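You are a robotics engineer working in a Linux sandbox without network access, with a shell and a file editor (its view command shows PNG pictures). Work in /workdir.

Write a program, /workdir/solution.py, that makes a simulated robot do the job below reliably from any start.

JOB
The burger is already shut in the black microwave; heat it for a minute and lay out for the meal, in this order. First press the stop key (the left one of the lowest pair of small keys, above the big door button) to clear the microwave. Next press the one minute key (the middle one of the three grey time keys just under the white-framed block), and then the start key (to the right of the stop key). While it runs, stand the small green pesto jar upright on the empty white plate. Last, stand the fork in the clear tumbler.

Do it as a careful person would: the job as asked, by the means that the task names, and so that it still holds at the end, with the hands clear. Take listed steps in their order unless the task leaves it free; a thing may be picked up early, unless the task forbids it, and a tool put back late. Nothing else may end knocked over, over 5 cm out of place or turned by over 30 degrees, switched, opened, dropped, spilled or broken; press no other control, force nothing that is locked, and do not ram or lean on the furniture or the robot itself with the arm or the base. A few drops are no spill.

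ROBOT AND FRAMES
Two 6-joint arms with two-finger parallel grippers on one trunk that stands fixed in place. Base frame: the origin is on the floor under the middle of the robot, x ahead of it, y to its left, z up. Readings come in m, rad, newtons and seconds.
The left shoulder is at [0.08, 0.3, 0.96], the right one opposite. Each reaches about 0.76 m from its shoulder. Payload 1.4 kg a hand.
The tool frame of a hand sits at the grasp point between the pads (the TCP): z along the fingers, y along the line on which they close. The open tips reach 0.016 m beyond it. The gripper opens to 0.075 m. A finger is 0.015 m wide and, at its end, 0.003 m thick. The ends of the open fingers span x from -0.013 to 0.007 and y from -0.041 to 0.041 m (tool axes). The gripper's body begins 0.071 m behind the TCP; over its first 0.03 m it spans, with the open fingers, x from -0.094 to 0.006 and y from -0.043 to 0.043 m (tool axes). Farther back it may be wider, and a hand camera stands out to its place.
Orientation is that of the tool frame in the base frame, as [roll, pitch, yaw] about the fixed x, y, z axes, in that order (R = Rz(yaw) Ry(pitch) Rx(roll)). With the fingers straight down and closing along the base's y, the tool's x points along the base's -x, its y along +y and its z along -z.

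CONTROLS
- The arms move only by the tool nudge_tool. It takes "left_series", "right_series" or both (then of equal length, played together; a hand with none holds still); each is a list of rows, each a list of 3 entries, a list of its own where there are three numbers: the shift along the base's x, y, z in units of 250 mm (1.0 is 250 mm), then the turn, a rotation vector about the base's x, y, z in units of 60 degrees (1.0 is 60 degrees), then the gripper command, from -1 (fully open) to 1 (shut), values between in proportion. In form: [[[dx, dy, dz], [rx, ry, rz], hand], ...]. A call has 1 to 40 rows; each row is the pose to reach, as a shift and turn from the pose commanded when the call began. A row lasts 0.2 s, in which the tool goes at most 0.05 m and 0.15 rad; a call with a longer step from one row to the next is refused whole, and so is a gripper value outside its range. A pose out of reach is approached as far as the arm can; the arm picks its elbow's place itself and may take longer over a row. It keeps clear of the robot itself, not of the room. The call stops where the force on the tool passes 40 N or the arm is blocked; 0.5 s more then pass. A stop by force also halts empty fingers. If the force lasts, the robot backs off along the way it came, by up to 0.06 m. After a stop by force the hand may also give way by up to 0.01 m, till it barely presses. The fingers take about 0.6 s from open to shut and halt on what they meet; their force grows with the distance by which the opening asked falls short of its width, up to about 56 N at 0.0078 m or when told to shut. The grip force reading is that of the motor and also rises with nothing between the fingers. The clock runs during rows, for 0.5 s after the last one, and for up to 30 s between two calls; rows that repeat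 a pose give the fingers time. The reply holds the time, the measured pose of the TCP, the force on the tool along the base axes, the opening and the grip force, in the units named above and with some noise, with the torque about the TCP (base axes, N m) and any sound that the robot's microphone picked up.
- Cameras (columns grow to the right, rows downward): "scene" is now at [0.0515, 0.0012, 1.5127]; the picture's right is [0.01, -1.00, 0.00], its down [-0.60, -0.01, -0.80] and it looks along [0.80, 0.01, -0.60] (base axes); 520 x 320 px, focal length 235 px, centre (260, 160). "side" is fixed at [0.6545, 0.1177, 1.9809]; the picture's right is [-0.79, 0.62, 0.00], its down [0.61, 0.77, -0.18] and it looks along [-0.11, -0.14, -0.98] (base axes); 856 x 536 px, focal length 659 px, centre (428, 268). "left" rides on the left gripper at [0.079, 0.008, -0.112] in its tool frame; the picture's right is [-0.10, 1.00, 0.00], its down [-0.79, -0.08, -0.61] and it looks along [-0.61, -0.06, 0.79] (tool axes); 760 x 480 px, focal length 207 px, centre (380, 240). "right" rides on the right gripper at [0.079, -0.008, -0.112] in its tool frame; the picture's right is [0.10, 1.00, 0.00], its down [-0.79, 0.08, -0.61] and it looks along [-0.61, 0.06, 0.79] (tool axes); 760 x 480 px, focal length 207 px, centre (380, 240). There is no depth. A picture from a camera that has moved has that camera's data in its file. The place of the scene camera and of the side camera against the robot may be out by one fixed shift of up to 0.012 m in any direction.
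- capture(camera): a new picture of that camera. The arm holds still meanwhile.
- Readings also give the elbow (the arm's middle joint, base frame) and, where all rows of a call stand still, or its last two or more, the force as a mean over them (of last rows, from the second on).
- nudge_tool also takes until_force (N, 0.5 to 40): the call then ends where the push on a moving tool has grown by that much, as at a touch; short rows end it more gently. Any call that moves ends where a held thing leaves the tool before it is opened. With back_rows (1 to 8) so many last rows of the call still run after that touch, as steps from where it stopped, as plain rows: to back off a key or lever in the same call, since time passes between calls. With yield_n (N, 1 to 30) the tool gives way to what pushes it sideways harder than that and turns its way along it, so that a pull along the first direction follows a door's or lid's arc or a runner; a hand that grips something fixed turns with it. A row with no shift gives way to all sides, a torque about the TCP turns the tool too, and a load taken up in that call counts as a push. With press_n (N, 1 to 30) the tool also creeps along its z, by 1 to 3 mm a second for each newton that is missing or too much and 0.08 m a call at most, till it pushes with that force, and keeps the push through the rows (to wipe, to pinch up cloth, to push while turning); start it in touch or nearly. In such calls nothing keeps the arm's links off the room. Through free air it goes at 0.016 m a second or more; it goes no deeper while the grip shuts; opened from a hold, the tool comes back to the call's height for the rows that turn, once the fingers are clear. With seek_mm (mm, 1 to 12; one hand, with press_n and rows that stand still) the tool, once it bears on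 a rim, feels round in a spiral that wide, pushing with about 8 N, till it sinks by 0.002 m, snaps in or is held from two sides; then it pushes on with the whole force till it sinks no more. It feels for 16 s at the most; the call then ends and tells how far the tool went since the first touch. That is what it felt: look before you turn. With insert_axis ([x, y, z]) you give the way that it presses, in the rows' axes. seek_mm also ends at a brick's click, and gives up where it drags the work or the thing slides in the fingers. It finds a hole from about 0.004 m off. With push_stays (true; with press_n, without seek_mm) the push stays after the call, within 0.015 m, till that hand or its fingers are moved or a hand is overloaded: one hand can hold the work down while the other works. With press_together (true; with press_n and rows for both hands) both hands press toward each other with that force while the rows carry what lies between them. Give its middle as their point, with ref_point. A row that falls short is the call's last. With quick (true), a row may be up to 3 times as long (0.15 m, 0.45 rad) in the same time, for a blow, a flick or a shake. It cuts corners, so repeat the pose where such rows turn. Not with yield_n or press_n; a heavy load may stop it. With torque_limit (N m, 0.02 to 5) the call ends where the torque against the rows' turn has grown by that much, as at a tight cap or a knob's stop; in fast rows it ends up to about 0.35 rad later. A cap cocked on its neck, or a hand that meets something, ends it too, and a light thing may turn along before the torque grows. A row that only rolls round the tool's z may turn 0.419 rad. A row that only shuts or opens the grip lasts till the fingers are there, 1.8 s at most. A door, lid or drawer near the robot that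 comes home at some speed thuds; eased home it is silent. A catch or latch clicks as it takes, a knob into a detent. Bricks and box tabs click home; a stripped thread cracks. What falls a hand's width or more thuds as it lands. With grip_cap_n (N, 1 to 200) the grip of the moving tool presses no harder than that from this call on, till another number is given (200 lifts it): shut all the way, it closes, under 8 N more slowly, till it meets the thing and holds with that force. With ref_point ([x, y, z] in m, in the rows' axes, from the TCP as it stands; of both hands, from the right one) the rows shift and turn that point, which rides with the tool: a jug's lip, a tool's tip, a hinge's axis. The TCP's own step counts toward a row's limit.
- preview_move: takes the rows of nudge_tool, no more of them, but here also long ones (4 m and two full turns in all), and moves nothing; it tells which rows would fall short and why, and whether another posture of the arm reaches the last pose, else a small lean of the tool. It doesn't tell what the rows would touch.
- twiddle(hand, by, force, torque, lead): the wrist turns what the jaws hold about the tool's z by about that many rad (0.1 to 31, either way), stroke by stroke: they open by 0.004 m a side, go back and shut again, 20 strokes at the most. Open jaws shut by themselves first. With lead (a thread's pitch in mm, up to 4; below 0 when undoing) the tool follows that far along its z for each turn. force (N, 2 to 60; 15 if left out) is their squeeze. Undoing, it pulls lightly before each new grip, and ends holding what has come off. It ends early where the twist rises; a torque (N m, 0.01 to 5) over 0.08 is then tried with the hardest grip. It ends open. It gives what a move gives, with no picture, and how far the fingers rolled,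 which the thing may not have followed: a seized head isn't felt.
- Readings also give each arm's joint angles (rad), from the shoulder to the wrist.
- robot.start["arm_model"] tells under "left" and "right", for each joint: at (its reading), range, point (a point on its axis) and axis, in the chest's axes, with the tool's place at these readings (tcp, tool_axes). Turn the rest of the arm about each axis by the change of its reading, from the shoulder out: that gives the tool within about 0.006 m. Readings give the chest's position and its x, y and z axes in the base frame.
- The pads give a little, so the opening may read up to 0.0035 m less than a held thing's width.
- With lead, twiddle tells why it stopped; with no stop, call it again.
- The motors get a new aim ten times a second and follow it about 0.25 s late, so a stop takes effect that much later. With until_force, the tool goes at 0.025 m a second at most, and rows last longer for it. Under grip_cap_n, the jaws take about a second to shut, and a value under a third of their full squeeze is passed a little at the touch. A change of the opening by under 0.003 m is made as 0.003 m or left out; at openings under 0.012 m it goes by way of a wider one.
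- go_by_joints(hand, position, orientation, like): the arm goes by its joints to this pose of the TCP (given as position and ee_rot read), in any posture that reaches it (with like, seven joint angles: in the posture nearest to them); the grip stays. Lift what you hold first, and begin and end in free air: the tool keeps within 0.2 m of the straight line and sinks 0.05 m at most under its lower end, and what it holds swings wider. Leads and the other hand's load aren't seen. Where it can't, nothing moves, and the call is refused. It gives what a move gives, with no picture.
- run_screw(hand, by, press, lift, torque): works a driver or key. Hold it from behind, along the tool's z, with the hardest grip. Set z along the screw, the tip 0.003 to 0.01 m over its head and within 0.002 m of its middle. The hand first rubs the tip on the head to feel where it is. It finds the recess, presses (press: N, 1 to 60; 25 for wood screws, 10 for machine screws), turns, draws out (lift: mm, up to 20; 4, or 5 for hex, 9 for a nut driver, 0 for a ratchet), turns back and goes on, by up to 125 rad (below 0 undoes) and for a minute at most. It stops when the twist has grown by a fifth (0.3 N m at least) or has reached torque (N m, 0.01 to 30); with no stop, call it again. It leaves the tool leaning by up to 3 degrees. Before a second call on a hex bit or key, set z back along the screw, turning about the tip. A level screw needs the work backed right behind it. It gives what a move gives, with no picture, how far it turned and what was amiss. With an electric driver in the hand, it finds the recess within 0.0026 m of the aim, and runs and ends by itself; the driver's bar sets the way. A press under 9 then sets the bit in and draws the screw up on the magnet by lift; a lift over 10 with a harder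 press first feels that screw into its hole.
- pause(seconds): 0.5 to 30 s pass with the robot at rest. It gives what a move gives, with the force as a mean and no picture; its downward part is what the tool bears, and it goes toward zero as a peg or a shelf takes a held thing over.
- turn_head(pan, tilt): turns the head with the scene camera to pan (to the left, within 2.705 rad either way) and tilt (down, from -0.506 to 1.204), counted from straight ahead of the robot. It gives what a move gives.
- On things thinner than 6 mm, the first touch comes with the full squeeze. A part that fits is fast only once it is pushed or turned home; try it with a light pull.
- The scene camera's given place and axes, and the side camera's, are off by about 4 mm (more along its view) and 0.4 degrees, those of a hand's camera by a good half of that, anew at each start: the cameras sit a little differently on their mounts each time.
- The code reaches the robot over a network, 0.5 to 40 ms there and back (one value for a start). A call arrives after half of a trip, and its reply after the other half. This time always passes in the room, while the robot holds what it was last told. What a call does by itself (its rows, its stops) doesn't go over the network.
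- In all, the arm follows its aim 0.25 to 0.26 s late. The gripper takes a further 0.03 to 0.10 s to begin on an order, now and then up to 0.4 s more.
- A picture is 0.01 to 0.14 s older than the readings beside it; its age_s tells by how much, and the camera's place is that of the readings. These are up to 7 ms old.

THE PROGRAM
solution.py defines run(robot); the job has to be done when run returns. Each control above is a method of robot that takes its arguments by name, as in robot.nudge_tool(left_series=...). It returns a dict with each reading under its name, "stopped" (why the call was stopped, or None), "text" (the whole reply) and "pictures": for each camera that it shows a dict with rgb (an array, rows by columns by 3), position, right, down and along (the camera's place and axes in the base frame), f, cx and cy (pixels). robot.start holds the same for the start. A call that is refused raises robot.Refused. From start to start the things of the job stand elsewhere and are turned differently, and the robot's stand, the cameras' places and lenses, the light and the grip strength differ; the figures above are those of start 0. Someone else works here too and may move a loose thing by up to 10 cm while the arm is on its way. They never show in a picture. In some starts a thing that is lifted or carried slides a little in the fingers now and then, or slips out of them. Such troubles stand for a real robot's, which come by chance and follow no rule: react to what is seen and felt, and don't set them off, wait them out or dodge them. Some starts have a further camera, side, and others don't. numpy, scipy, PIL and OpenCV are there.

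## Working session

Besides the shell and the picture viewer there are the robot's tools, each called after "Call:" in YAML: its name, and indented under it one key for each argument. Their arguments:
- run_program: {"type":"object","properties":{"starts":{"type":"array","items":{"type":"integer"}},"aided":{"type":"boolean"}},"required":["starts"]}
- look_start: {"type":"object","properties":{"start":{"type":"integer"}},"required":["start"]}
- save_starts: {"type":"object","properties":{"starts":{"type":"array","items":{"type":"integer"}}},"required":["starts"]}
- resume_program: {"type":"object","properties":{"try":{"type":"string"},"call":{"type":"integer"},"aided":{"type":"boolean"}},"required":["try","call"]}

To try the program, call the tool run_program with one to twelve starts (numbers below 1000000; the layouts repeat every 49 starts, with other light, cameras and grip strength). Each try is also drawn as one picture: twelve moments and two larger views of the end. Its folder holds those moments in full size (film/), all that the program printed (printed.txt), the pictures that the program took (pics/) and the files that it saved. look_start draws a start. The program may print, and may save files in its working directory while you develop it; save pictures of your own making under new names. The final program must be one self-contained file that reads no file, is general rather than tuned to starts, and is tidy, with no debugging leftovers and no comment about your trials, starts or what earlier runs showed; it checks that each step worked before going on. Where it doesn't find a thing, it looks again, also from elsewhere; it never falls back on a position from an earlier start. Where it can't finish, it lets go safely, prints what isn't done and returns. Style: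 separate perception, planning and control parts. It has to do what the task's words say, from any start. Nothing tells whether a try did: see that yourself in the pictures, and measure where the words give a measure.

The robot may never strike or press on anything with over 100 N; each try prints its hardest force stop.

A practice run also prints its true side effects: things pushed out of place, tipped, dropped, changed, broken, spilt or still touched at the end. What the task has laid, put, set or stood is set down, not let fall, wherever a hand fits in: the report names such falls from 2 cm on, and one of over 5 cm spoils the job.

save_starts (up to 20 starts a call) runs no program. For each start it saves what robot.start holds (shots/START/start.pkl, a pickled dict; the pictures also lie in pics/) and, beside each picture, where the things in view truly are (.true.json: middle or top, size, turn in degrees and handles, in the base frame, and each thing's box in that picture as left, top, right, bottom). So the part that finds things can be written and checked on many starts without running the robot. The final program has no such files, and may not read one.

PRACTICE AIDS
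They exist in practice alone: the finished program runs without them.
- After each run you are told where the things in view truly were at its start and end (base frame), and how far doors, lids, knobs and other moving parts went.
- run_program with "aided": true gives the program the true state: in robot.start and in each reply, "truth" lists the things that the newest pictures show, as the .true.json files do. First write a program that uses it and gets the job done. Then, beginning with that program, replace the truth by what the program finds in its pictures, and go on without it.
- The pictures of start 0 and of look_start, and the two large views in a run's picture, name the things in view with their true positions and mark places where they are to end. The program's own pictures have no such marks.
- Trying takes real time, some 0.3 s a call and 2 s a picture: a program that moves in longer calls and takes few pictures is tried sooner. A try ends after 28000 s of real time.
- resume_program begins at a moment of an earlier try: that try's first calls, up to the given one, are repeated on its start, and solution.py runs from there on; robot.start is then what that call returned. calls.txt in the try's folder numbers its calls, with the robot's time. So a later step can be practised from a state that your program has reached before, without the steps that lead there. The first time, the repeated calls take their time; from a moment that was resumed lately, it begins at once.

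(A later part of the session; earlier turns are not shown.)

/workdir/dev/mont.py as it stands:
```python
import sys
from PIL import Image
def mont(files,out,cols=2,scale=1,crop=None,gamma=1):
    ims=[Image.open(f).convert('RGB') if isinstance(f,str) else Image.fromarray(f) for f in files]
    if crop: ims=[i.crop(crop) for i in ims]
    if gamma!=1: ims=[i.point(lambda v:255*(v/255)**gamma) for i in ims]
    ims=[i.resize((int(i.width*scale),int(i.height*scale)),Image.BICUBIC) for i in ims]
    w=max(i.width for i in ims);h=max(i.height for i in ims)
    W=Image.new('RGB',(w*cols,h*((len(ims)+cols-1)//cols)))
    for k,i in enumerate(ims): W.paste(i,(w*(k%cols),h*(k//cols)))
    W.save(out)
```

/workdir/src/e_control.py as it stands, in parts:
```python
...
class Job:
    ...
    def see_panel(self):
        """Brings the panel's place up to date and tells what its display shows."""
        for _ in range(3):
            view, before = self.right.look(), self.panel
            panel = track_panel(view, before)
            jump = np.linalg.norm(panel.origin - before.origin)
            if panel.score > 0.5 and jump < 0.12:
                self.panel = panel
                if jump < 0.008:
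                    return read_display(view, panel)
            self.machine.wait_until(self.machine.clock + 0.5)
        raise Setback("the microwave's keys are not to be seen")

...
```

```bash
cd /workdir && cat > dev/lg.sh <<'E'
#!/bin/bash
# lg.sh run:start from_regex [n]  -> compact log
r=${1%%:*}; s=${1##*:}; f=$(printf "/workdir/runs/%03d_start%s/log.txt" $r $s)
sed -n "/$2/,\$p" $f | head -${3:-40} | sed -E 's/find_round |track_round |find_fork |track_fork /f /; s/ForkGrip//; s/^ +//; s/[a-z_]+\///; s/; the commanded.*//; s/approached as far as the arm can: //; s/ \(1 is at the shoulder\)//; s/ yaw/ y/; s/([0-9])\.[0-9]([ )])/\1\2/g' | cut -c1-190
E
chmod +x dev/lg.sh; echo == 1; dev/lg.sh 11:1 'take_jar' 16; dev/lg.sh 11:1 'search' 16; echo == 2; grep -B14 -m1 'start key did not' runs/011_start2/log.txt | sed -E 's/track_panel//; s/[a-z_]+\///' | cut -c1-110
```

```text
== 1
54 travel R n17 d(-308 57 36) p(424 -223 1067) F(3 0 2) w75
#35 f right sto jar 0.73 (511 -188 890) err(6 1)
56 steer R n5 d(17 19 -77) p(437 -202 992) F(0 -1 3) w75
#36 f right sto jar 0.67 (508 -191 891) err(3 -2)
57 steer R n3 d(33 3 -23) p(466 -198 960) F(-5 -0 -1) w75
#37 f right sto jar 0.40 (530 -191 881) err(25 -2)
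59 take_jar R n3 d(-61 -14 92) p(412 -211 1051) F(2 -0 -2) w75
60 travel R n1 d(0 -2 8) p(412 -212 1061) F(-1 1 -3) w75
#38 f right sto jar 0.72 (512 -190 895) err(7 -1)
61 steer R n4 d(30 5 -67) p(440 -209 1002) F(1 0 2) w75
#39 f right sto jar 0.60 (511 -191 888) err(6 -2)
63 steer R n3 d(33 9 -37) p(474 -200 964) F(-0 0 2) w75
#40 f right sto jar 0.48 (547 -184 873) err(42 5)
65 take_jar R n3 d(-59 -15 93) p(411 -217 1049) F(0 0 -3) w75
65 travel R n1 d(35 7 11) p(446 -209 1065) F(-4 -2 -4) w75
#41 f right sto jar 0.72 (511 -190 889) err(6 -1)
101 travel L n13 d(334 -374 -47) p(494 203 1101) F(-10 2 -8) w32
#52 f left fork 0.84 (580 193 894) h192 err(1 -3) -3
#52 plan_fork_grip (tines_down=True, tilt=30, lean=0)
104 travel L n5 d(35 -14 -98) p(531 191 1010) F(0 0 2) w32
#53 f left fork 0.46 (577 200 890) h194 err(-2 4) -1
106 travel L n5 d(-42 21 98) p(486 213 1105) F(-6 -0 -6) w32
#54 f left fork 0.88 (588 203 893) h191 err(9 7) -4
#54 plan_fork_grip (tines_down=True, tilt=30, lean=0)
109 travel L n5 d(49 -11 -99) p(537 201 1008) F(3 -0 2) w32
#55 f left fork 0.49 (581 195 899) h191 err(2 -1) -4
111 travel L n5 d(-42 19 99) p(496 217 1104) F(-10 2 -9) w32
#56 f left fork 0.78 (587 199 894) h192 err(8 3) -3
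#56 plan_fork_grip (tines_down=True, tilt=30, lean=0)
114 travel L n5 d(40 -23 -99) p(535 194 1009) F(4 -0 4) w32
#57 f left fork 0.47 (570 205 900) h199 err(-9 9) 4
PRINT Setback: the fork is not to be seen.
== 2
   #30  0.85 tip(19.5 69.6 -11.0) ' 100'
42.8 press R n1 d(5.2 -1.2 1.0) p(778.9 -316.8 970.7) F(-16 -0 -0) w0
   #31  0.84 tip(18.8 68.0 -6.1) ' 100'
43.8 press R n1 d(2.6 -1.0 -0.3) p(781.9 -317.8 970.2) F(-7 -1 -0) w0
   #32  0.84 tip(18.6 68.6 -2.4) ' 100'
44.8 press R n1 d(1.2 -0.4 -0.1) p(783.1 -318.2 970.4) F(-9 0 1) w0
   #33  0.84 tip(19.0 68.7 -1.0) ' 100'
45.7 press R n1 d(1.2 -0.4 -0.1) p(783.7 -318.2 968.8) F(-9 1 0) w0
   #34  0.85 tip(18.9 70.3 -0.8) ' 100'
46.6 press R n1 d(1.2 -0.4 -0.1) p(784.5 -318.0 965.7) F(-10 1 -1) w0 heard: click
47.7 press R n3 d(-34.4 10.3 13.8) p(753.8 -313.2 970.0) F(8 1 -0) w0
   #35  0.87 tip(25.6 70.2 -28.9) ' 158'
50.1 wait_until
   #36  0.88 tip(25.4 70.2 -29.1) ' 156'
PRINT Setback: the start key did not work.
```

```bash
cd /workdir && echo == 2; dev/lg.sh 11:2 'search' 14 | grep -v travel;  grep -B9 'did not close' runs/011_start2/log.txt | cut -c1-120; echo == 15; grep -h "out of reach," runs/011_start{15,48}/log.txt | cut -c1-250;  grep -B12 'did not close' runs/011_start15/log.txt | cut -c1-120; cd dev; python show.py 3 0.5 11:1 37m 40 53m 11:2 $(grep -m3 'track_fork left fork 0.[0-4]' ../runs/011_start2/log.txt | sed -E 's/ *#([0-9]+).*/\1/')
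```

```text
== 2
#100 f left fork 0.54 (417 207 917) h343 err(-25 15) 2
#101 f left fork 0.61 (445 196 901) h341 err(3 4) 0
#101 plan_fork_grip (tines_down=False, tilt=20, lean=0)
#102 f left fork 0.51 (432 195 906) h342 err(-10 3) 1
#103 f left fork 0.60 (454 199 912) h344 err(12 7) 3
#103 plan_fork_grip (tines_down=False, tilt=25, lean=0)
#104 f left fork 0.39 (440 196 910) h343 err(-2 4) 2
#105 f left fork 0.65 (441 191 899) h341 err(-1 -1) -0
238.2 take_fork/steer L n2 d(11.3 -5.1 -22.3) p(452.9 170.4 927.3) F(-4 3 -0) w32
   #130 track_fork left fork 0.60 (442 189 900) h155 err(-0 -3) 174
239.3 take_fork/steer L n2 d(9.4 0.8 -3.5) p(462.8 168.1 926.6) F(2 -4 4) w32
240.1 take_fork/lower L n1 d(0.0 0.0 -6.0) p(462.8 168.1 926.1) F(3 -4 7) w32
240.8 take_fork/lower L n1 d(0.0 0.0 -6.0) p(462.7 168.4 925.7) F(1 -5 10) w32
241.5 take_fork/lower L n1 d(0.0 0.0 -6.0) p(462.5 168.3 925.4) F(1 -4 12) w32
   #131 track_fork left fork 0.67 (441 191 903) h152 err(-1 -1) 171
242.9 grip/set_fingers L n2 d(0.0 0.0 0.0) p(468.4 170.7 918.6) F(-6 2 3) w0
   TRUE fork (449 201 911) yaw -15.0 tilt 0 [0.9, 0.922]
PRINT Setback: the fingers did not close on the thing.
== 15
70.7 place_jar/set_fingers R n2 d(0.0 0.0 0.0) p(587.9 46.0 947.1) F(0 -0 0) w75 right hand out of reach, approached as far as the arm can: row 1 (row 1: the arm can't take that pose from this posture; short by 0.0 m and 0.07 rad)
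71.3 place_jar/steer R n7 d(52.7 141.3 -10.2) p(579.8 117.4 993.7) F(-6 -5 -4) w56 right hand out of reach, approached as far as the arm can: row 7 (row 7: the arm is stretched; short by 0.016 m and 0.017 rad)
   #45 plan_fork_grip ForkGrip(tines_down=True, tilt=20, lean=15)
83.1 take_fork/travel L n5 d(84.4 26.0 -125.0) p(514.4 325.4 1013.5) F(3 0 3) w32
   #46 track_fork left fork 0.92 (551 293 896) h187 err(8 1) -1
84.8 take_fork/steer L n4 d(21.8 -21.4 -57.9) p(536.6 303.3 952.8) F(-3 0 -1) w32
   #47 track_fork left fork 0.71 (553 292 891) h194 err(10 0) 6
86.3 take_fork/steer L n3 d(37.6 1.3 -20.1) p(574.5 305.4 934.4) F(-14 -1 -4) w32
   #48 track_fork left fork 0.59 (554 293 890) h193 err(11 1) 5
87.4 take_fork/steer L n1 d(3.8 -2.0 -9.0) p(575.2 304.0 924.5) F(-7 -0 -0) w32
88.2 take_fork/lower L n1 d(0.0 0.0 -6.0) p(579.0 303.9 922.9) F(2 0 2) w32
   #49 track_fork left fork 0.58 (543 291 903) h191 err(0 -1) 3
89.8 grip/set_fingers L n2 d(0.0 0.0 0.0) p(582.1 303.5 925.6) F(-0 0 1) w0
   TRUE fork (543 276 911) yaw -172.0 tilt 0 [0.9, 0.922]
PRINT Setback: the fingers did not close on the thing.
```

View /workdir/m1.png

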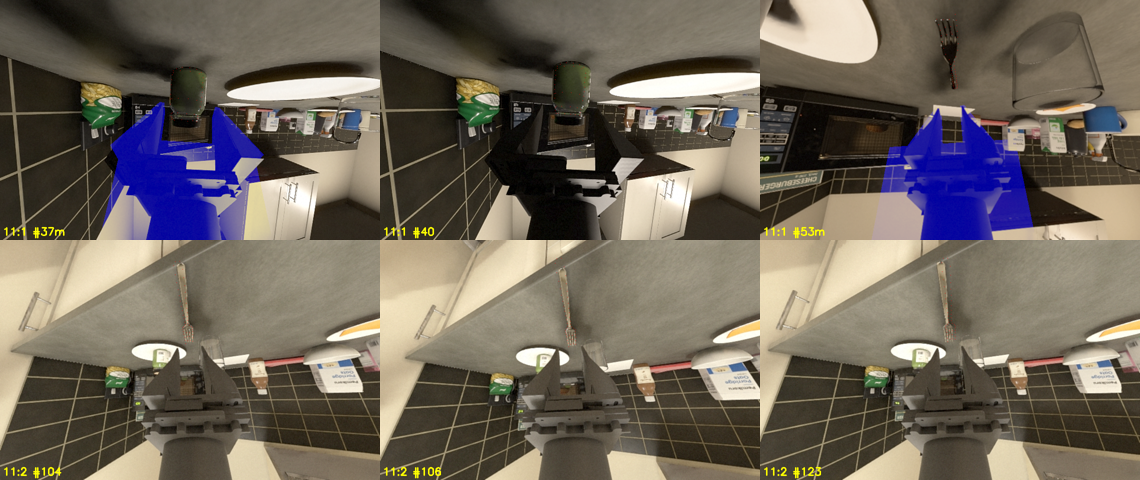

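```bash
cd /workdir; wc -l src/*.py; cat src/a_head.py; cat src/b_things.py
```

```text
   80 src/a_head.py
  392 src/b_things.py
  148 src/c_panel.py
  249 src/d_plan.py
  476 src/e_control.py
 1345 total
"""Heat the burger for a minute, stand the pesto jar on the plate and the fork in the tumbler.

The file has four parts: geometry, perception (pictures to places), planning (places to hand
poses and paths) and control (the moves, and the steps of the job with their checks).
Lengths are in metres unless a name or comment says mm; headings and pitches are in degrees.
"""
from contextlib import suppress
from dataclasses import dataclass
from functools import cache, cached_property
from itertools import product
from typing import NamedTuple

import cv2
import numpy as np
from scipy.optimize import least_squares
from scipy.spatial.transform import Rotation

# ======================================================================================
# Geometry
# ======================================================================================

UP = np.array([0.0, 0.0, 1.0])
COUNTER = 0.90          # height of the counter top
PLATE_FLOOR = 0.009     # of the plate's flat middle, over the counter
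TUMBLER_FLOOR = 0.008
TUMBLER_RIM = 0.092
FINGERTIP = 0.016       # beyond the TCP
FULL_OPENING = 0.075


def turn(vector):
    return Rotation.from_rotvec(vector).as_matrix()


def turn_between(first, second):
    return Rotation.from_matrix(second @ np.swapaxes(first, -1, -2)).as_rotvec()


def level(heading):
    """The level unit vector with this heading."""
    return np.array([np.cos(np.radians(heading)), np.sin(np.radians(heading)), 0.0])


def heading_of(vector):
    return np.degrees(np.arctan2(vector[..., 1], vector[..., 0]))


def at_height(place, z):
    return np.array([place[0], place[1], z])


def apart(first, second):
    """Distance as seen from above."""
    return np.linalg.norm((first - second)[..., :2], axis=-1)


def tool_axes(heading, pitch, roll=0.0):
    """Fingers toward the heading and pitched down; at roll 0 the camera is under them."""
    return Rotation.from_euler("ZYZ", [heading, 90 + pitch, roll], degrees=True).as_matrix()


class Pose(NamedTuple):
    position: np.ndarray
    axes: np.ndarray

    def shifted(self, shift):
        return Pose(self.position + shift, self.axes)

    def backed(self, distance):
        """Drawn back along the fingers."""
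        return self.shifted(-distance * self.axes[:, 2])

    def carry(self, points):
        """Points given in tool axes, in the base frame."""
        return self.position + points @ self.axes.T

    def local(self, points):
        return (points - self.position) @ self.axes


# ======================================================================================
# Perception: pictures
# ======================================================================================

def blur(image, sigma):
    return cv2.GaussianBlur(image, (0, 0), sigma)


def ramp(values, low, high):
    return np.clip((values - low) / (high - low), 0, 1)


def edge_field(channels, floor=5.0):
    """Direction of edges as a doubled angle, of length 1 where they stand clear of the grain."""
    across, down = (cv2.Sobel(channels, cv2.CV_32F, *axis) for axis in ((1, 0), (0, 1)))
    xx, xy, yy = (blur((a * b).sum(axis=2), 0.7) for a, b in ((across, across), (across, down), (down, down)))
    strength = xx + yy
    return np.dstack([yy - xx, -2 * xy]) / (strength + floor * np.percentile(strength[::3, ::3], 30) + 1e-4)[..., None]


def line_field(shade):
    """The same for thin dark lines; along bright ones it is negative."""
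    xx, xy, yy = (cv2.Sobel(shade, cv2.CV_32F, *order) for order in ((2, 0), (1, 1), (0, 2)))
    strength = np.hypot(yy - xx, 2 * xy)
    return np.dstack([yy - xx, -2 * xy]) / np.hypot(strength, 4 * np.percentile(strength[::3, ::3], 30) + 1e-2)[..., None]


class View:
    """A picture with its pinhole camera. That of a hand may be tilted about `pivot`, its TCP."""

    def __init__(self, picture, pivot=None):
        self.rgb = np.asarray(picture["rgb"], np.float32)
        self.grey = self.rgb.mean(axis=2)
        self.position = np.array(picture["position"], float)
        self.axes = np.array([picture["right"], picture["down"], picture["along"]], float)
        self.focal = float(picture["f"])
        self.centre = np.array([picture["cx"], picture["cy"]]) - 0.5
        self.pivot = pivot
        self.free = np.ones(self.grey.shape, np.float32)    # 0 where the robot hides the room

    def project(self, points):
        local = (points - self.position) @ self.axes.T
        return local[..., :2] / np.maximum(local[..., 2:], 1e-3) * self.focal + self.centre

    def project_placed(self, points, places, turns):
        """Columns and rows (places x points) of a thing's points with the thing at each place and turn."""
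        poses = self.axes @ np.dstack([turns, places - self.position])
        local = poses.reshape(-1, 4).astype(np.float32) @ np.c_[points, np.ones(len(points))].T.astype(np.float32)
        scale = self.focal / np.maximum(local[2::3], 1e-3)
        return local[0::3] * scale + float(self.centre[0]), local[1::3] * scale + float(self.centre[1])

    def ray(self, pixel):
        return (np.asarray(pixel) - self.centre) / self.focal @ self.axes[:2] + self.axes[2]

    def sample(self, image, points, border=cv2.BORDER_CONSTANT):
        return cv2.remap(image, self.project(points).astype(np.float32), None, cv2.INTER_LINEAR, borderMode=border)

    def shows(self, points):
        pixels = self.project(points)
        return ((pixels > 0) & (pixels < self.grey.shape[::-1])).all(axis=-1)

    def hide(self, points):
        """Takes the space spanned by these points out of the picture."""
        pixels = np.clip(self.project(points), -3000, 3000).round().astype(np.int32)
        cv2.fillConvexPoly(self.free, cv2.convexHull(pixels), 0)

    @cached_property
    def shades(self):
        """Log brightness and a softer green against blue."""
        logs = np.log(self.rgb + 12)
        return np.dstack([blur(np.log(self.grey + 12), 0.6), 0.5 * blur(logs[..., 1] - logs[..., 2], 1.0)])

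    @cached_property
    def edges(self):
        return edge_field(self.shades) * self.free[..., None]

    @cached_property
    def dark_lines(self):
        return line_field(self.shades[..., 0]) * self.free[..., None]

    @cached_property
    def odd(self):
        """Where something small differs from what lies round it."""
        size = 2 * int(np.clip(0.03 * self.focal / abs(self.position[2] - COUNTER), 8, 50)) + 1
        around = blur(cv2.medianBlur(self.rgb.astype(np.uint8), size).astype(np.float32), 2)
        change = np.log((blur(self.rgb, 0.6) + 12) / (around + 12))
        shade, warmth = change.mean(axis=2), blur(change[..., 0] - change[..., 2], 1.0)
        return ramp(blur(np.hypot(shade, 2.5 * warmth), 0.7), 0.04, 0.14)

    @cached_property
    def colours(self):
        """Maps from 0 to 1 of what each pixel is or is not, judged against the counter's colour."""
        counter = counter_grid(*WORK_AREA, 0.01)
        pixels = self.sample(self.rgb, counter)[self.sample(self.free * (1 - self.odd), counter) > 0.9]
        grey = np.median(pixels, axis=0) if len(pixels) else self.rgb.mean(axis=(0, 1))
        red, green, blue = np.moveaxis((blur(self.rgb, 0.6) + 6) / (grey + 6), 2, 0)
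        tint = blur(np.hypot(np.log(red / green), np.log(blue / green)), 1.0)
        plain = ramp(green, 0.4, 0.55) * ramp(green, 1.8, 1.5) * ramp(tint, 0.28, 0.15)
        maps = dict(odd=self.odd, black=ramp(green, 0.7, 0.45), not_plain=1 - plain, not_bare=1 - plain * (1 - self.odd),
                    not_white=ramp(np.minimum(red, blue), 1.6, 1.25),
                    not_green=1 - ramp(np.log(green / blue), 0.08, 0.25) * ramp(np.log(green / red), -0.02, 0.06))
        return {name: (image * self.free).astype(np.float32) for name, image in maps.items()}


# ======================================================================================
# Perception: jar, plate, tumbler and fork
# ======================================================================================

WORK_AREA = (np.array([0.26, -0.50]), np.array([0.76, 0.52]))   # what the arms reach of a counter


def counter_grid(low, high, step, z=COUNTER):
    x, y = np.meshgrid(np.arange(low[0], high[0], step), np.arange(low[1], high[1], step))
    return np.dstack([x, y, np.full(x.shape, z)])


@dataclass
class Sighting:
    place: np.ndarray       # the middle of the thing's foot
    heading: float
    score: float


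class Cue:
    """Lines (n x 3, in mm) of a thing that show in a picture as "edges" or as "dark_lines"."""

    def __init__(self, kind, weight, *lines):
        self.kind, self.weight = kind, weight
        self.points = np.vstack([line[1:] + line[:-1] for line in lines]) / 2000
        self.ahead = self.points + np.vstack([np.diff(line, axis=0) for line in lines]) / 10000

    def keep(self, chosen):
        self.points, self.ahead = self.points[chosen], self.ahead[chosen]

    def match(self, view, places, turns):
        pixels = view.project_placed(self.points, places, turns)
        field = cv2.remap(getattr(view, self.kind), *pixels, cv2.INTER_LINEAR)
        x, y = np.subtract(view.project_placed(self.ahead, places, turns), pixels)
        return ((field[..., 0] * (x * x - y * y) + field[..., 1] * 2 * x * y) / (x * x + y * y + 1e-9)).mean(axis=1)


class Patch:
    """Points (in mm) on or round a thing, to be looked up in one of a picture's colour maps."""

    def __init__(self, colour, weight, *points):
        self.colour, self.weight, self.points = colour, weight, np.vstack(points) / 1000

    def keep(self, chosen):
        self.points = self.points[chosen]

    def match(self, view, places, turns):
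        pixels = view.project_placed(self.points, places, turns)
        return cv2.remap(view.colours[self.colour], *pixels, cv2.INTER_LINEAR).mean(axis=1)


def match_shape(view, shape, places, turns):
    """Scores up to 1 for a shape at each of these places and turns.

    A shape is a list of signs that add to the score, and a list of faults, each of which takes
    up to its weight's share of the score away.
    """
    signs, faults = shape
    score = sum(sign.weight * sign.match(view, places, turns) for sign in signs)
    for fault in faults:
        score = score * (1 - fault.weight * ramp(fault.match(view, places, turns), 0.25, 0.8))
    return score


def arc(radius, z, count, half_angle=180.0):
    """Points of a level circle, about the side (-x) that faces the camera."""
    angles = np.radians(np.linspace(-half_angle, half_angle, count))
    return np.c_[-radius * np.cos(angles), radius * np.sin(angles), np.full(count, z)]


def flanks(profile, count, distance):
    """The two outlines of a round thing with this (radius, z) profile, seen from that far."""
    radii, heights = np.array(profile, float).T
    z = np.linspace(heights[0], heights[-1], count)
    radius = np.interp(z, heights, radii)
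    inward = np.minimum(radius / (1000 * distance), 0.7)
    return [np.c_[-radius * inward, side * radius * np.sqrt(1 - inward ** 2), z] for side in (-1, 1)]


def jar_shape(distance):
    outline = Cue("edges", 0.8, *flanks([(29.5, 4), (29.5, 58), (25, 67)], 15, distance), arc(28.5, 1, 13, 75),
                  arc(30, 7, 9, 65), arc(30, 52, 9, 65),    # the label's edges
                  *flanks([(25.5, 77), (25.5, 88)], 5, distance), arc(25.5, 89, 13), arc(25.5, 76, 9, 70))
    lid = Patch("black", 0.2, arc(25.5, 79, 5, 50), arc(25.5, 86, 4, 45))
    return [outline, lid], [Patch("not_green", 0.6, arc(28, 60, 9, 60))]


def plate_shape(distance):
    return [Cue("edges", 1.0, arc(99.5, 19, 49))], [Patch("not_white", 0.8, arc(88, 17, 16), arc(55, 9, 10))]


def tumbler_shape(distance):
    outline = Cue("edges", 0.5, *flanks([(35.5, 8), (39, 84)], 11, distance), arc(39, 92, 25), arc(35, 0, 9, 70))
    inside = Patch("not_plain", 0.7, arc(28, 91, 9), arc(36, 60, 5, 60), arc(35, 25, 5, 60), arc(48, 0, 7, 100))
    return [outline, Cue("dark_lines", 0.5, arc(38.5, 91, 41))], [inside]


FORK_SPINE = np.array([     # along, half width, height (mm), from the handle's end to the tines' tips
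    (-97, 5.0, 3), (-88, 5.5, 3), (-27, 4.2, 8), (0, 3.2, 11), (14, 3.0, 11), (21, 4.8, 10), (30, 9.5, 7),
    (38, 11.8, 5), (50, 12.0, 3), (65, 11.5, 5), (80, 11.0, 11), (97, 10.5, 21)])


def fork_line(start, end, count, share=0.0):
    """Points along the fork, at this share of its half width from the middle."""
    along = np.linspace(start, end, count)
    width, z = (np.interp(along, FORK_SPINE[:, 0], column) for column in FORK_SPINE.T[1:])
    return np.c_[along, share * width, z]


def fork_shape():
    lines = [fork_line(-96, 97, 40, side) for side in (-1, 1)] + [fork_line(58, 97, 7, side / 3) for side in (-1, 1)]
    end = np.c_[np.full(4, -97.5), np.linspace(-4, 4, 4), np.full(4, 3)]
    body = [fork_line(-95, 45, 30)] + [fork_line(28, 94, 12, share) for share in (-0.9, -0.3, 0.3, 0.9)]
    beside = [fork_line(-96, 97, 12, side) + [0, 15 * side, 0] for side in (-1, 1)]
    beyond = [np.c_[along, np.zeros(3), np.full(3, z)] for along, z in (([-112, -120, -128], 3), ([114, 122, 130], 21))]
    return ([Cue("edges", 0.6, *lines, end), Patch("odd", 0.4, *body)],
            [Patch("not_bare", 0.6, side) for side in beside] + [Patch("not_bare", 0.3, *beyond)])


def part_in_view(view, shape, place, heading):
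    """The shape less those points of its signs that are hidden or out of the picture at this place."""
    room = cv2.erode(view.free, np.ones((9, 9)), borderValue=0)
    for sign in shape[0]:
        shown = view.sample(room, (place + sign.points @ turn(np.radians(heading) * UP).T)[None])[0] > 0.5
        if shown.mean() > 0.3:
            sign.keep(shown)
    return shape


def best_trial(merit, cover, counts):
    """Maximises a batch function near zero, with a cloud of trials that shrinks round the best ones."""
    random, mean = np.random.default_rng(0), np.zeros(len(cover))
    for count in counts:
        trials = random.multivariate_normal(mean, cover, count)
        best = trials[np.argsort(merit(trials))[-30:]]
        mean, cover = best.mean(axis=0), 1.2 * np.cov(best.T) + 0.2 * cover
    return mean


def fit_shape(view, shape, place, heading, z, swing=0.0):
    """Fine fit from a rough place; the heading is free by about `swing` degrees.

    A hand is truly a few degrees and millimetres off its readings, so in its pictures the thing
    may also seem tilted, and higher or lower than z.
    """
    pivot, loose = (place, 0.0) if view.pivot is None else (view.pivot, 1.0)

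    def judge(trials):
        seeming = place + trials[:, :3] * [1, 1, loose]
        tilts = turn(trials[:, 3:] * [loose, loose, 0])
        truly = pivot + np.einsum("nji,nj->ni", tilts, seeming - pivot)
        doubt = ((truly[:, 2] - z) / 0.009) ** 2 + ((trials[:, 3:5] / 0.045) ** 2).sum(axis=1)
        headings = heading + swing * trials[:, 5]
        score = match_shape(view, shape, seeming, tilts @ turn(np.radians(headings)[:, None] * UP))
        return score - 0.004 * doubt, truly, headings

    sight = np.r_[0.05 * loose * (place - view.position), 0, 0, 0]
    cover = np.diag([0.006, 0.006, 0.004, 0.04, 0.04, 1]) ** 2 + np.outer(sight, sight)
    best = best_trial(lambda trials: judge(trials)[0], cover, [1500, 700] + [300] * 11 if loose else [400] + [150] * 6)
    score, truly, headings = judge(best[None])
    return Sighting(truly[0], headings[0], float(score[0]))


def search_area(near, reach):
    return WORK_AREA if near is None else (near[:2] - reach, near[:2] + reach)


def best_spots(scores, places):
    """Indices of the best score and of up to two rivals elsewhere."""
    left, found = scores.copy(), []
    while not found or (len(found) < 3 and left.max() > 0.75 * scores.max()):
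        found.append(left.argmax())
        left[apart(places, places[found[-1]]) < 0.03] = -1
    return found


def find_round(view, make_shape, near, reach, z):
    """The best match for an upright round thing that stands at height z."""
    heights = [z] if view.pivot is None else z + np.linspace(-0.024, 0.024, 9)
    places = np.vstack([counter_grid(*search_area(near, reach), 0.005, height).reshape(-1, 3) for height in heights])
    places = places[view.shows(places + 0.03 * UP)]
    if len(places) == 0:
        return Sighting(view.position, 0.0, 0.0)
    facing = turn(np.radians(heading_of(places - view.position))[:, None] * UP)
    shape = make_shape(apart(places, view.position).mean())
    scores = np.concatenate([match_shape(view, shape, places[i:i + 500], facing[i:i + 500])
                             for i in range(0, len(places), 500)])
    fits = [fit_shape(view, make_shape(apart(place, view.position)), place, heading_of(place - view.position), z)
            for place in places[best_spots(scores, places)]]
    return max(fits, key=lambda fit: fit.score)


def track_round(view, make_shape, place):
    """A round thing on the counter near where it was last seen; a part of it in view will do."""
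    place, facing = at_height(place, COUNTER), heading_of(place - view.position)
    shape = part_in_view(view, make_shape(apart(place, view.position)), place, facing)
    return fit_shape(view, shape, place, facing, COUNTER)


def hull_mask(shape, pixels):
    return cv2.fillConvexPoly(np.zeros(shape, np.float32), cv2.convexHull(pixels.round().astype(np.int32)), 1)


def counter_span(bare):
    """What the main bare stretch in the middle of a view from above spans: the counter less its edge."""
    solid = cv2.morphologyEx((bare > 0.5).astype(np.uint8), cv2.MORPH_OPEN, np.ones((5, 5)))
    labels = cv2.connectedComponents(solid, connectivity=4)[1]
    middle = np.outer(*(np.hanning(size) ** 2 for size in bare.shape)) * solid
    sizes = np.bincount(labels.ravel(), middle.ravel())
    main = sizes > 0.4 * sizes.max()
    return hull_mask(bare.shape, np.argwhere(main[labels])[:, ::-1]) if main.any() else np.zeros_like(bare)


def find_fork(view, tumbler, near, reach):
    """The best match for the fork lying flat; its heading points to the tines."""
    step, half = 0.002, 60
    low, high = search_area(near, reach)
    grid = counter_grid(low - half * step, high + half * step, step, COUNTER + 0.007)
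    glass = hull_mask(view.grey.shape, view.project(tumbler + np.vstack([arc(44, 94, 13), arc(42, 0, 13)]) / 1000))
    odd = view.sample(view.colours["odd"] * (1 - 0.8 * glass), grid)
    bare = view.sample(np.maximum(view.free - view.colours["not_bare"], 0.9 * glass), grid)
    odd *= counter_span(bare)
    places = grid[half:-half, half:-half].reshape(-1, 3) - 0.007 * UP
    y, x = 1000 * step * np.mgrid[-half:half + 1, -half:half + 1]
    headings, scores = np.arange(0, 180, 5.0), []
    for cos, sin, _ in map(level, headings):
        along, across = x * cos + y * sin, y * cos - x * sin
        bars = [((np.abs(along) < 97) & (np.abs(across - offset) < 5)).astype(np.float32) for offset in (0, -21, 21)]
        middle, left, right = (cv2.matchTemplate(image, bar / bar.sum(), cv2.TM_CCORR).ravel()
                               for image, bar in zip((odd, bare, bare), bars))
        scores.append(middle * np.minimum(left, right) * (left + right))
    turned, scores = headings[np.argmax(scores, axis=0)], np.max(scores, axis=0)
    fits = [fit_shape(view, fork_shape(), places[spot], turned[spot] + flip, COUNTER, 3.0)
            for spot in best_spots(scores, places) for flip in (0, 180)]
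    return max(fits, key=lambda fit: fit.score)


def track_fork(view, fork):
    """The fork near where it was last seen."""
    place = at_height(fork.place, COUNTER)
    return fit_shape(view, part_in_view(view, fork_shape(), place, fork.heading), place, fork.heading, COUNTER, 3.0)


# ======================================================================================
# Perception: the robot's own hand
# ======================================================================================

FINGER_COVER = np.array([     # mm in tool axes, y outward from the pad
    (x, y, z) for z, xs, ys in ((18, (-13, 6), (-1, 5)), (-18, (-27, 6), (-1, 15)), (-58, (-67, 6), (-1, 27))) for x in xs for y in ys])


def hand_view(picture, tcp, axes, opening):
    """A hand camera's picture, with the hand itself left out."""
    view = View(picture, tcp)
    covers = [(FINGER_COVER + [0, 500 * opening, 0]) * [1, side, 1] for side in (-1, 1)]
    for cover in covers + [np.array([(4, -60, -48), (4, 60, -48), (4, -40, -110), (4, 40, -110)])]:
        view.hide(tcp + cover @ axes.T / 1000)
    return view


FINGER_OUTSIDE = np.array([(-17, 12.1), (-9.6, 8.9), (-1.5, 7.1), (7.7, 5.5), (17.5, 3.6)])     # mm: z, out from the pad
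FINGER_INSIDE_NEAR = np.array([(-17, -5.8), (-9.1, -4.6), (-0.5, -3.1), (9.1, -1.2), (14.3, 0), (17, 0.3)])
FINGER_INSIDE_FAR = np.array([(-19.7, -10.5), (-3.5, -6.5), (1.2, -5.4), (6.2, -3.1), (14.6, 0), (17.2, 1.5)])


def camera_offset(looks):
    """How far a hand camera sits off its given place, in tool axes, by where its open fingers show.

    Each look is (picture, tcp, tool axes, opening).
    """
    def outline(picture, tcp, axes, opening):
        near = np.sign((picture["position"] - tcp) @ axes[:, 1])
        z, lines = np.linspace(-15, 17, 17), []
        for side, inside in ((near, FINGER_INSIDE_NEAR), (-near, FINGER_INSIDE_FAR)):
            edges = [np.c_[np.full(len(z), 4), side * (500 * opening + np.interp(z, *edge.T)), z] for edge in (FINGER_OUTSIDE, inside)]
            lines += edges + [np.linspace(edges[0][-1], edges[1][-1], 3) + [0, 0, 0.5]]
        return Cue("edges", 1.0, *lines)

    fits = [(View(look[0]), outline(*look), *look[1:3]) for look in looks]

    def merit(offsets):
        seen = [cue.match(view, tcp - offsets @ axes.T, np.tile(axes, (len(offsets), 1, 1))) for view, cue, tcp, axes in fits]
        return np.mean(seen, axis=0) - 0.004 * ((offsets / 0.0025) ** 2).sum(axis=1)

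    offset = best_trial(merit, np.eye(3) * 0.003 ** 2, [1000] + [200] * 7)
    return offset, float(merit(offset[None])[0])
```

```bash
cd /workdir; cat src/d_plan.py
```

```text
# ======================================================================================
# Planning
# ======================================================================================

class Setback(Exception):
    """Something didn't go as planned; the step may start over."""


class Kinematics:
    """One arm's six moving joints, for reach checks and for paths that are straight in the joints."""
    JOINTS = [0, 1, 3, 4, 5, 6]

    def __init__(self, start, side):
        model, chest = start["arm_model"][side], np.array(start["chest position"])
        self.zero, self.limits, points, axes = (np.array(model[key], float)[self.JOINTS] for key in ("at", "range", "point", "axis"))
        self.points, self.axes = points + chest, axes / np.linalg.norm(axes, axis=1, keepdims=True)
        self.tool = Pose(model["tcp"] + chest, Rotation.from_matrix(np.array(model["tool_axes"]).T).as_matrix())

    def forward(self, angles):
        """For rows of joint angles: the TCP, the tool axes, and the joints' points and axes."""
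        turned, shift, points, axes = np.tile(np.eye(3), (len(angles), 1, 1)), np.zeros((len(angles), 3)), [], []
        for point, axis, change in zip(self.points, self.axes, (angles - self.zero).T):
            points.append(turned @ point + shift)
            axes.append(turned @ axis)
            turned = turned @ turn(np.outer(change, axis))
            shift = points[-1] - turned @ point
        return turned @ self.tool.position + shift, turned @ self.tool.axes, np.stack(points, 1), np.stack(axes, 1)

    def solve(self, poses):
        """Joint angles for each pose, and whether they reach it with some play left."""
        positions, orientations = (np.array(part) for part in zip(*poses))
        angles = np.tile([0, 0.3, 1.6, 0.3, 1.57, 0], (len(poses), 1))
        for _ in range(25):
            tcp, tool, points, axes = self.forward(angles)
            error = np.c_[positions - tcp, 0.2 * turn_between(tool, orientations)]
            rates = np.concatenate([np.cross(axes, tcp[:, None] - points), 0.2 * axes], 2)
            step = np.linalg.solve(rates @ rates.transpose(0, 2, 1) + 1e-4 * np.eye(6), rates @ error[..., None])[..., 0]
            step /= np.maximum(1, 2 * np.abs(step).max(axis=1, keepdims=True))
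            angles = np.clip(angles + step, *self.limits.T)
        play = np.minimum(angles - self.limits[:, 0], self.limits[:, 1] - angles).min(axis=1)
        return angles, (np.linalg.norm(error, axis=1) < 1e-3) & (play > 0.06) & (angles[:, 2] > 0.5)

    def reaches(self, choices):
        """For each choice, a list of poses, whether all of them are in reach."""
        return self.solve([pose for poses in choices for pose in poses])[1].reshape(len(choices), -1).all(axis=1)

    def heading_to(self, place):
        return heading_of(place - self.points[0])

    def overhead(self, start, end, points):
        """A path that lifts these points of the hand over all loose things, swings across and comes down."""
        first, last = self.solve([start, end])[0]
        raised = np.linspace(first, last, 12)
        for _ in range(3):
            tcp, axes, joints, _ = self.forward(raised)
            lowest = tcp[:, 2] + (axes[:, 2] @ points.T).min(axis=1)
            raised[:, 1] -= np.maximum(0, CLEAR_HEIGHT - lowest) / apart(tcp, joints[:, 1])
        corners = np.vstack([first, raised, last])
        tcp, axes = self.forward(corners)[:2]
        rows = np.r_[0, rows_needed(np.diff(tcp, axis=0), turn_between(axes[:-1], axes[1:]), 0.049).cumsum()]
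        marks = np.linspace(0, rows[-1], int(1.05 * rows[-1]) + 2)[1:]
        stops = map(Pose, *self.forward(np.column_stack([np.interp(marks, rows, joint) for joint in corners.T]))[:2])
        return straight(start, *stops, step=0.049)


def rows_needed(shift, turning, step):
    return np.maximum(np.linalg.norm(shift, axis=-1) / step, np.linalg.norm(turning, axis=-1) / 0.149)


def straight(start, *stops, step=0.04):
    """Poses along straight lines from the start through the stops."""
    path = []
    for begin, end in zip((start, *stops), stops):
        shift, turning = end.position - begin.position, turn_between(begin.axes, end.axes)
        parts = np.linspace(0, 1, int(0.999 * rows_needed(shift, turning, step)) + 2)[1:]
        path += [Pose(begin.position + shift * part, turn(turning * part) @ begin.axes) for part in parts]
    return path


def hand_points(opening):
    """Points on the outside of the fingers, the gripper's body, the camera and the wrist."""
    fingers = [(x, side * (500 * opening + out), z) for side in (-1, 1)
               for x, out, z in ((0, 4, 16), (5, 12, -17), (-25, 12, -17), (6, 22, -55), (-30, 22, -55), (-65, 22, -60))]
    body = list(product((-94, -60, -27, 6), (-43, 0, 43), (-71, -101)))
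    camera = list(product((35, 65, 95), (-20, 20), (-98, -126)))
    wrist = [(-44 + x, y, z) for x, y, _ in arc(38, 0, 7) for z in (-150, -200)]
    return np.array(fingers + body + camera + wrist) / 1000


class Obstacle(NamedTuple):
    foot: np.ndarray
    radius: float
    height: float


def clearance(poses, opening, obstacles):
    points = np.vstack([pose.carry(hand_points(opening)) for pose in poses])
    return min(np.maximum(apart(points, foot) - radius, points[:, 2] - foot[2] - height).min() for foot, radius, height in obstacles)


def cheapest(kinematics, choices, what):
    """Of (cost, poses, plan) choices, the plan of the cheapest whose poses are all in reach."""
    choices = sorted(choices, key=lambda choice: choice[0])
    for first in range(0, len(choices), 40):
        batch = choices[first:first + 40]
        reached = kinematics.reaches([poses for _, poses, _ in batch])
        if reached.any():
            return batch[reached.argmax()][2]
    raise Setback(f"{what} is out of reach")


def crowding(gap):
    """The cost of passing this close to something."""
    return 3000 * max(0.0, 0.025 - gap)


CLEAR_HEIGHT = COUNTER + 0.13
CAMERA = np.array([0.079, 0.0, -0.112])
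KEY_TIP = np.array([0.002, 0.0, 0.0165])
JAR_GRIP_HEIGHT = 0.050
JAR_GRIP_DEPTH = 0.008      # the jar's axis lies this far behind the TCP
FORK_OPENING = 0.032


def tip_pose(point, axes):
    return Pose(point - axes @ KEY_TIP, axes)


def key_axes(panel, key):
    """The camera beside the fingers, the hand turned from the wall, and for low keys the wrist raised."""
    return tool_axes(heading_of(panel.axes[2]) - 16, np.interp(KEYS[key][1], (0, 70), (7, 20)), 95)


def plan_overview(kinematics, place):
    """A pose from which the hand's camera shows the counter round this place."""
    choices, outward = [], kinematics.heading_to(place)
    for pitch, distance in product(range(45, 91, 5), (0.34, 0.38)):
        axes = tool_axes(outward, pitch)
        camera = place - distance * tool_axes(outward, pitch - 10)[:, 2]
        pose = Pose(camera - axes @ CAMERA, axes)
        choices.append((abs(pitch - 75) + 100 * (0.38 - distance), [pose], pose))
    return cheapest(kinematics, choices, "a view of the counter")


def jar_pose(foot, axes):
    return Pose(foot + JAR_GRIP_HEIGHT * UP + JAR_GRIP_DEPTH * axes[:, 2], axes)


def jar_hull(foot):
    return foot + np.vstack([arc(31, 0, 9), arc(31, 90, 9)]) / 1000


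def jar_overlook(foot, axes):
    return jar_pose(foot, axes).backed(0.13).shifted(0.045 * UP)


def plan_jar_grip(kinematics, jar, plate, obstacles):
    """Tool axes with which the jar can be both taken and stood on the plate."""
    choices = []
    for pitch, swerve, short in product((30, 35, 40, 45, 50, 60), (0, -15, 15, -30, 30), (0, 0.025)):
        axes = tool_axes(kinematics.heading_to(jar) + swerve, pitch)
        heading = kinematics.heading_to(plate)
        poses = [jar_pose(jar, axes), jar_overlook(jar, axes), jar_pose(jar, axes).backed(0.09),
                 jar_pose(plate + 0.035 * UP - short * level(heading), tool_axes(heading, pitch))]
        cost = abs(pitch - 36) + abs(swerve) + 400 * short + crowding(clearance(poses[:3], FULL_OPENING, obstacles))
        choices.append((cost, poses, axes))
    return cheapest(kinematics, choices, "the jar or the plate")


def plan_set_down(kinematics, grip, foot, plate, obstacles):
    """The pose that stands the jar, taken at `grip` with its foot at `foot`, in the plate's middle."""
    choices, outward = [], kinematics.heading_to(plate)
    for swerve, short in product((0, -15, 15, -30, 30), (0, 0.015, 0.03)):
        turning = turn(np.radians(outward + swerve - heading_of(grip.axes[:, 2])) * UP)
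        spot = at_height(plate - (short + 0.004) * level(outward), COUNTER + PLATE_FLOOR)
        pose = Pose(spot + turning @ (grip.position - foot), turning @ grip.axes)
        poses = [pose, pose.shifted(0.03 * UP), pose.backed(0.08)]
        choices.append((abs(swerve) + 600 * short + crowding(clearance(poses, FULL_OPENING, obstacles)), poses, pose))
    return cheapest(kinematics, choices, "the plate")


@dataclass
class ForkGrip:
    """A way to take the fork; the end on the camera's side will go down into the tumbler."""
    tines_down: bool
    tilt: float     # of the fingers, along the fork and away from its lower end
    lean: float     # of the fingers, across the fork

    @property
    def along(self):
        return -0.033 if self.tines_down else 0.010

    def pose(self, fork):
        """With the fingertips on the counter."""
        low_end = level(fork.heading + (0 if self.tines_down else 180))
        upright = np.c_[low_end, np.cross(-UP, low_end), -UP]
        axes = upright @ Rotation.from_euler("XY", [self.lean, -self.tilt], degrees=True).as_matrix()
        spot = fork.place + self.along * level(fork.heading) + 0.007 * UP
        return Pose(spot - (FINGERTIP - 0.007 / -axes[2, 2]) * axes[:, 2], axes)

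    def overlook(self, fork, distance, outward=None):
        """Drawn back so that the camera sees all of the fork; with a heading, raised toward it for reach."""
        pose = self.pose(fork)
        if outward is not None:
            pose = Pose(pose.position, turn(np.radians(12) * level(outward - 90)) @ pose.axes)
        pose = pose.backed(distance)
        x, _, z = ((fork_hull(fork) - pose.position) @ pose.axes).T
        return pose.shifted(max(0.0, (x - 0.2 * z - 0.09).max()) * pose.axes[:, 0])


def plan_fork_grip(kinematics, fork, obstacles):
    choices, outward = [], kinematics.heading_to(fork.place)
    for tines_down, tilt, lean in product((True, False), range(-10, 36, 5), range(-30, 31, 5)):
        grip = ForkGrip(tines_down, tilt, lean)
        poses = [grip.pose(fork), grip.pose(fork).backed(0.04), grip.overlook(fork, 0.055), grip.overlook(fork, 0.12, outward)]
        cost = abs(tilt) + 1.5 * abs(lean) + 5 * (not tines_down) + crowding(clearance(poses, FORK_OPENING, obstacles))
        choices.append((cost, poses, grip))
    return cheapest(kinematics, choices, "the fork")


def fork_hull(fork):
    """Points along both edges of the fork, as it lies."""
    return fork.place + np.vstack([fork_line(-97, 97, 14, side) for side in (-1, 1)]) @ turn(np.radians(fork.heading) * UP).T / 1000


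def tumbler_overlook(kinematics, tumbler):
    """Beside the tumbler, so that a held fork doesn't hide it."""
    heading = kinematics.heading_to(tumbler)
    return Pose(tumbler + 0.215 * UP - 0.07 * level(heading) + 0.07 * level(heading + 90), tool_axes(heading, 45))


def plan_insertion(kinematics, held, tumbler, obstacles):
    """The pose that stands the fork, whose outline is `held` in tool axes, on the tumbler's floor."""
    run = held[held[:, 0].argmax()] - held[held[:, 0].argmin()]
    tilt = np.degrees(np.arctan2(-run[2], run[0]))
    choices = []
    for pitch, swerve in product(range(-4, 41, 4), (0, -15, 15, -30, 30)):
        axes = tool_axes(kinematics.heading_to(tumbler) + swerve, pitch)
        outline = held @ axes.T
        inside = outline[outline[:, 2] < outline[:, 2].min() + TUMBLER_RIM]
        middle = at_height((inside.min(axis=0) + inside.max(axis=0)) / 2, inside[:, 2].min())
        pose = Pose(tumbler + TUMBLER_FLOOR * UP - middle, axes)
        poses = [pose, pose.shifted(0.11 * UP), pose.backed(0.07)]
        low = pose.carry(hand_points(0))[:, 2].min() - tumbler[2]
        cost = 0.1 * (pitch + tilt - 15) ** 2 + abs(swerve) + crowding(low - 0.005) + crowding(clearance(poses, 0.05, obstacles))
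        choices.append((cost, poses, pose))
    return cheapest(kinematics, choices, "the tumbler")
```

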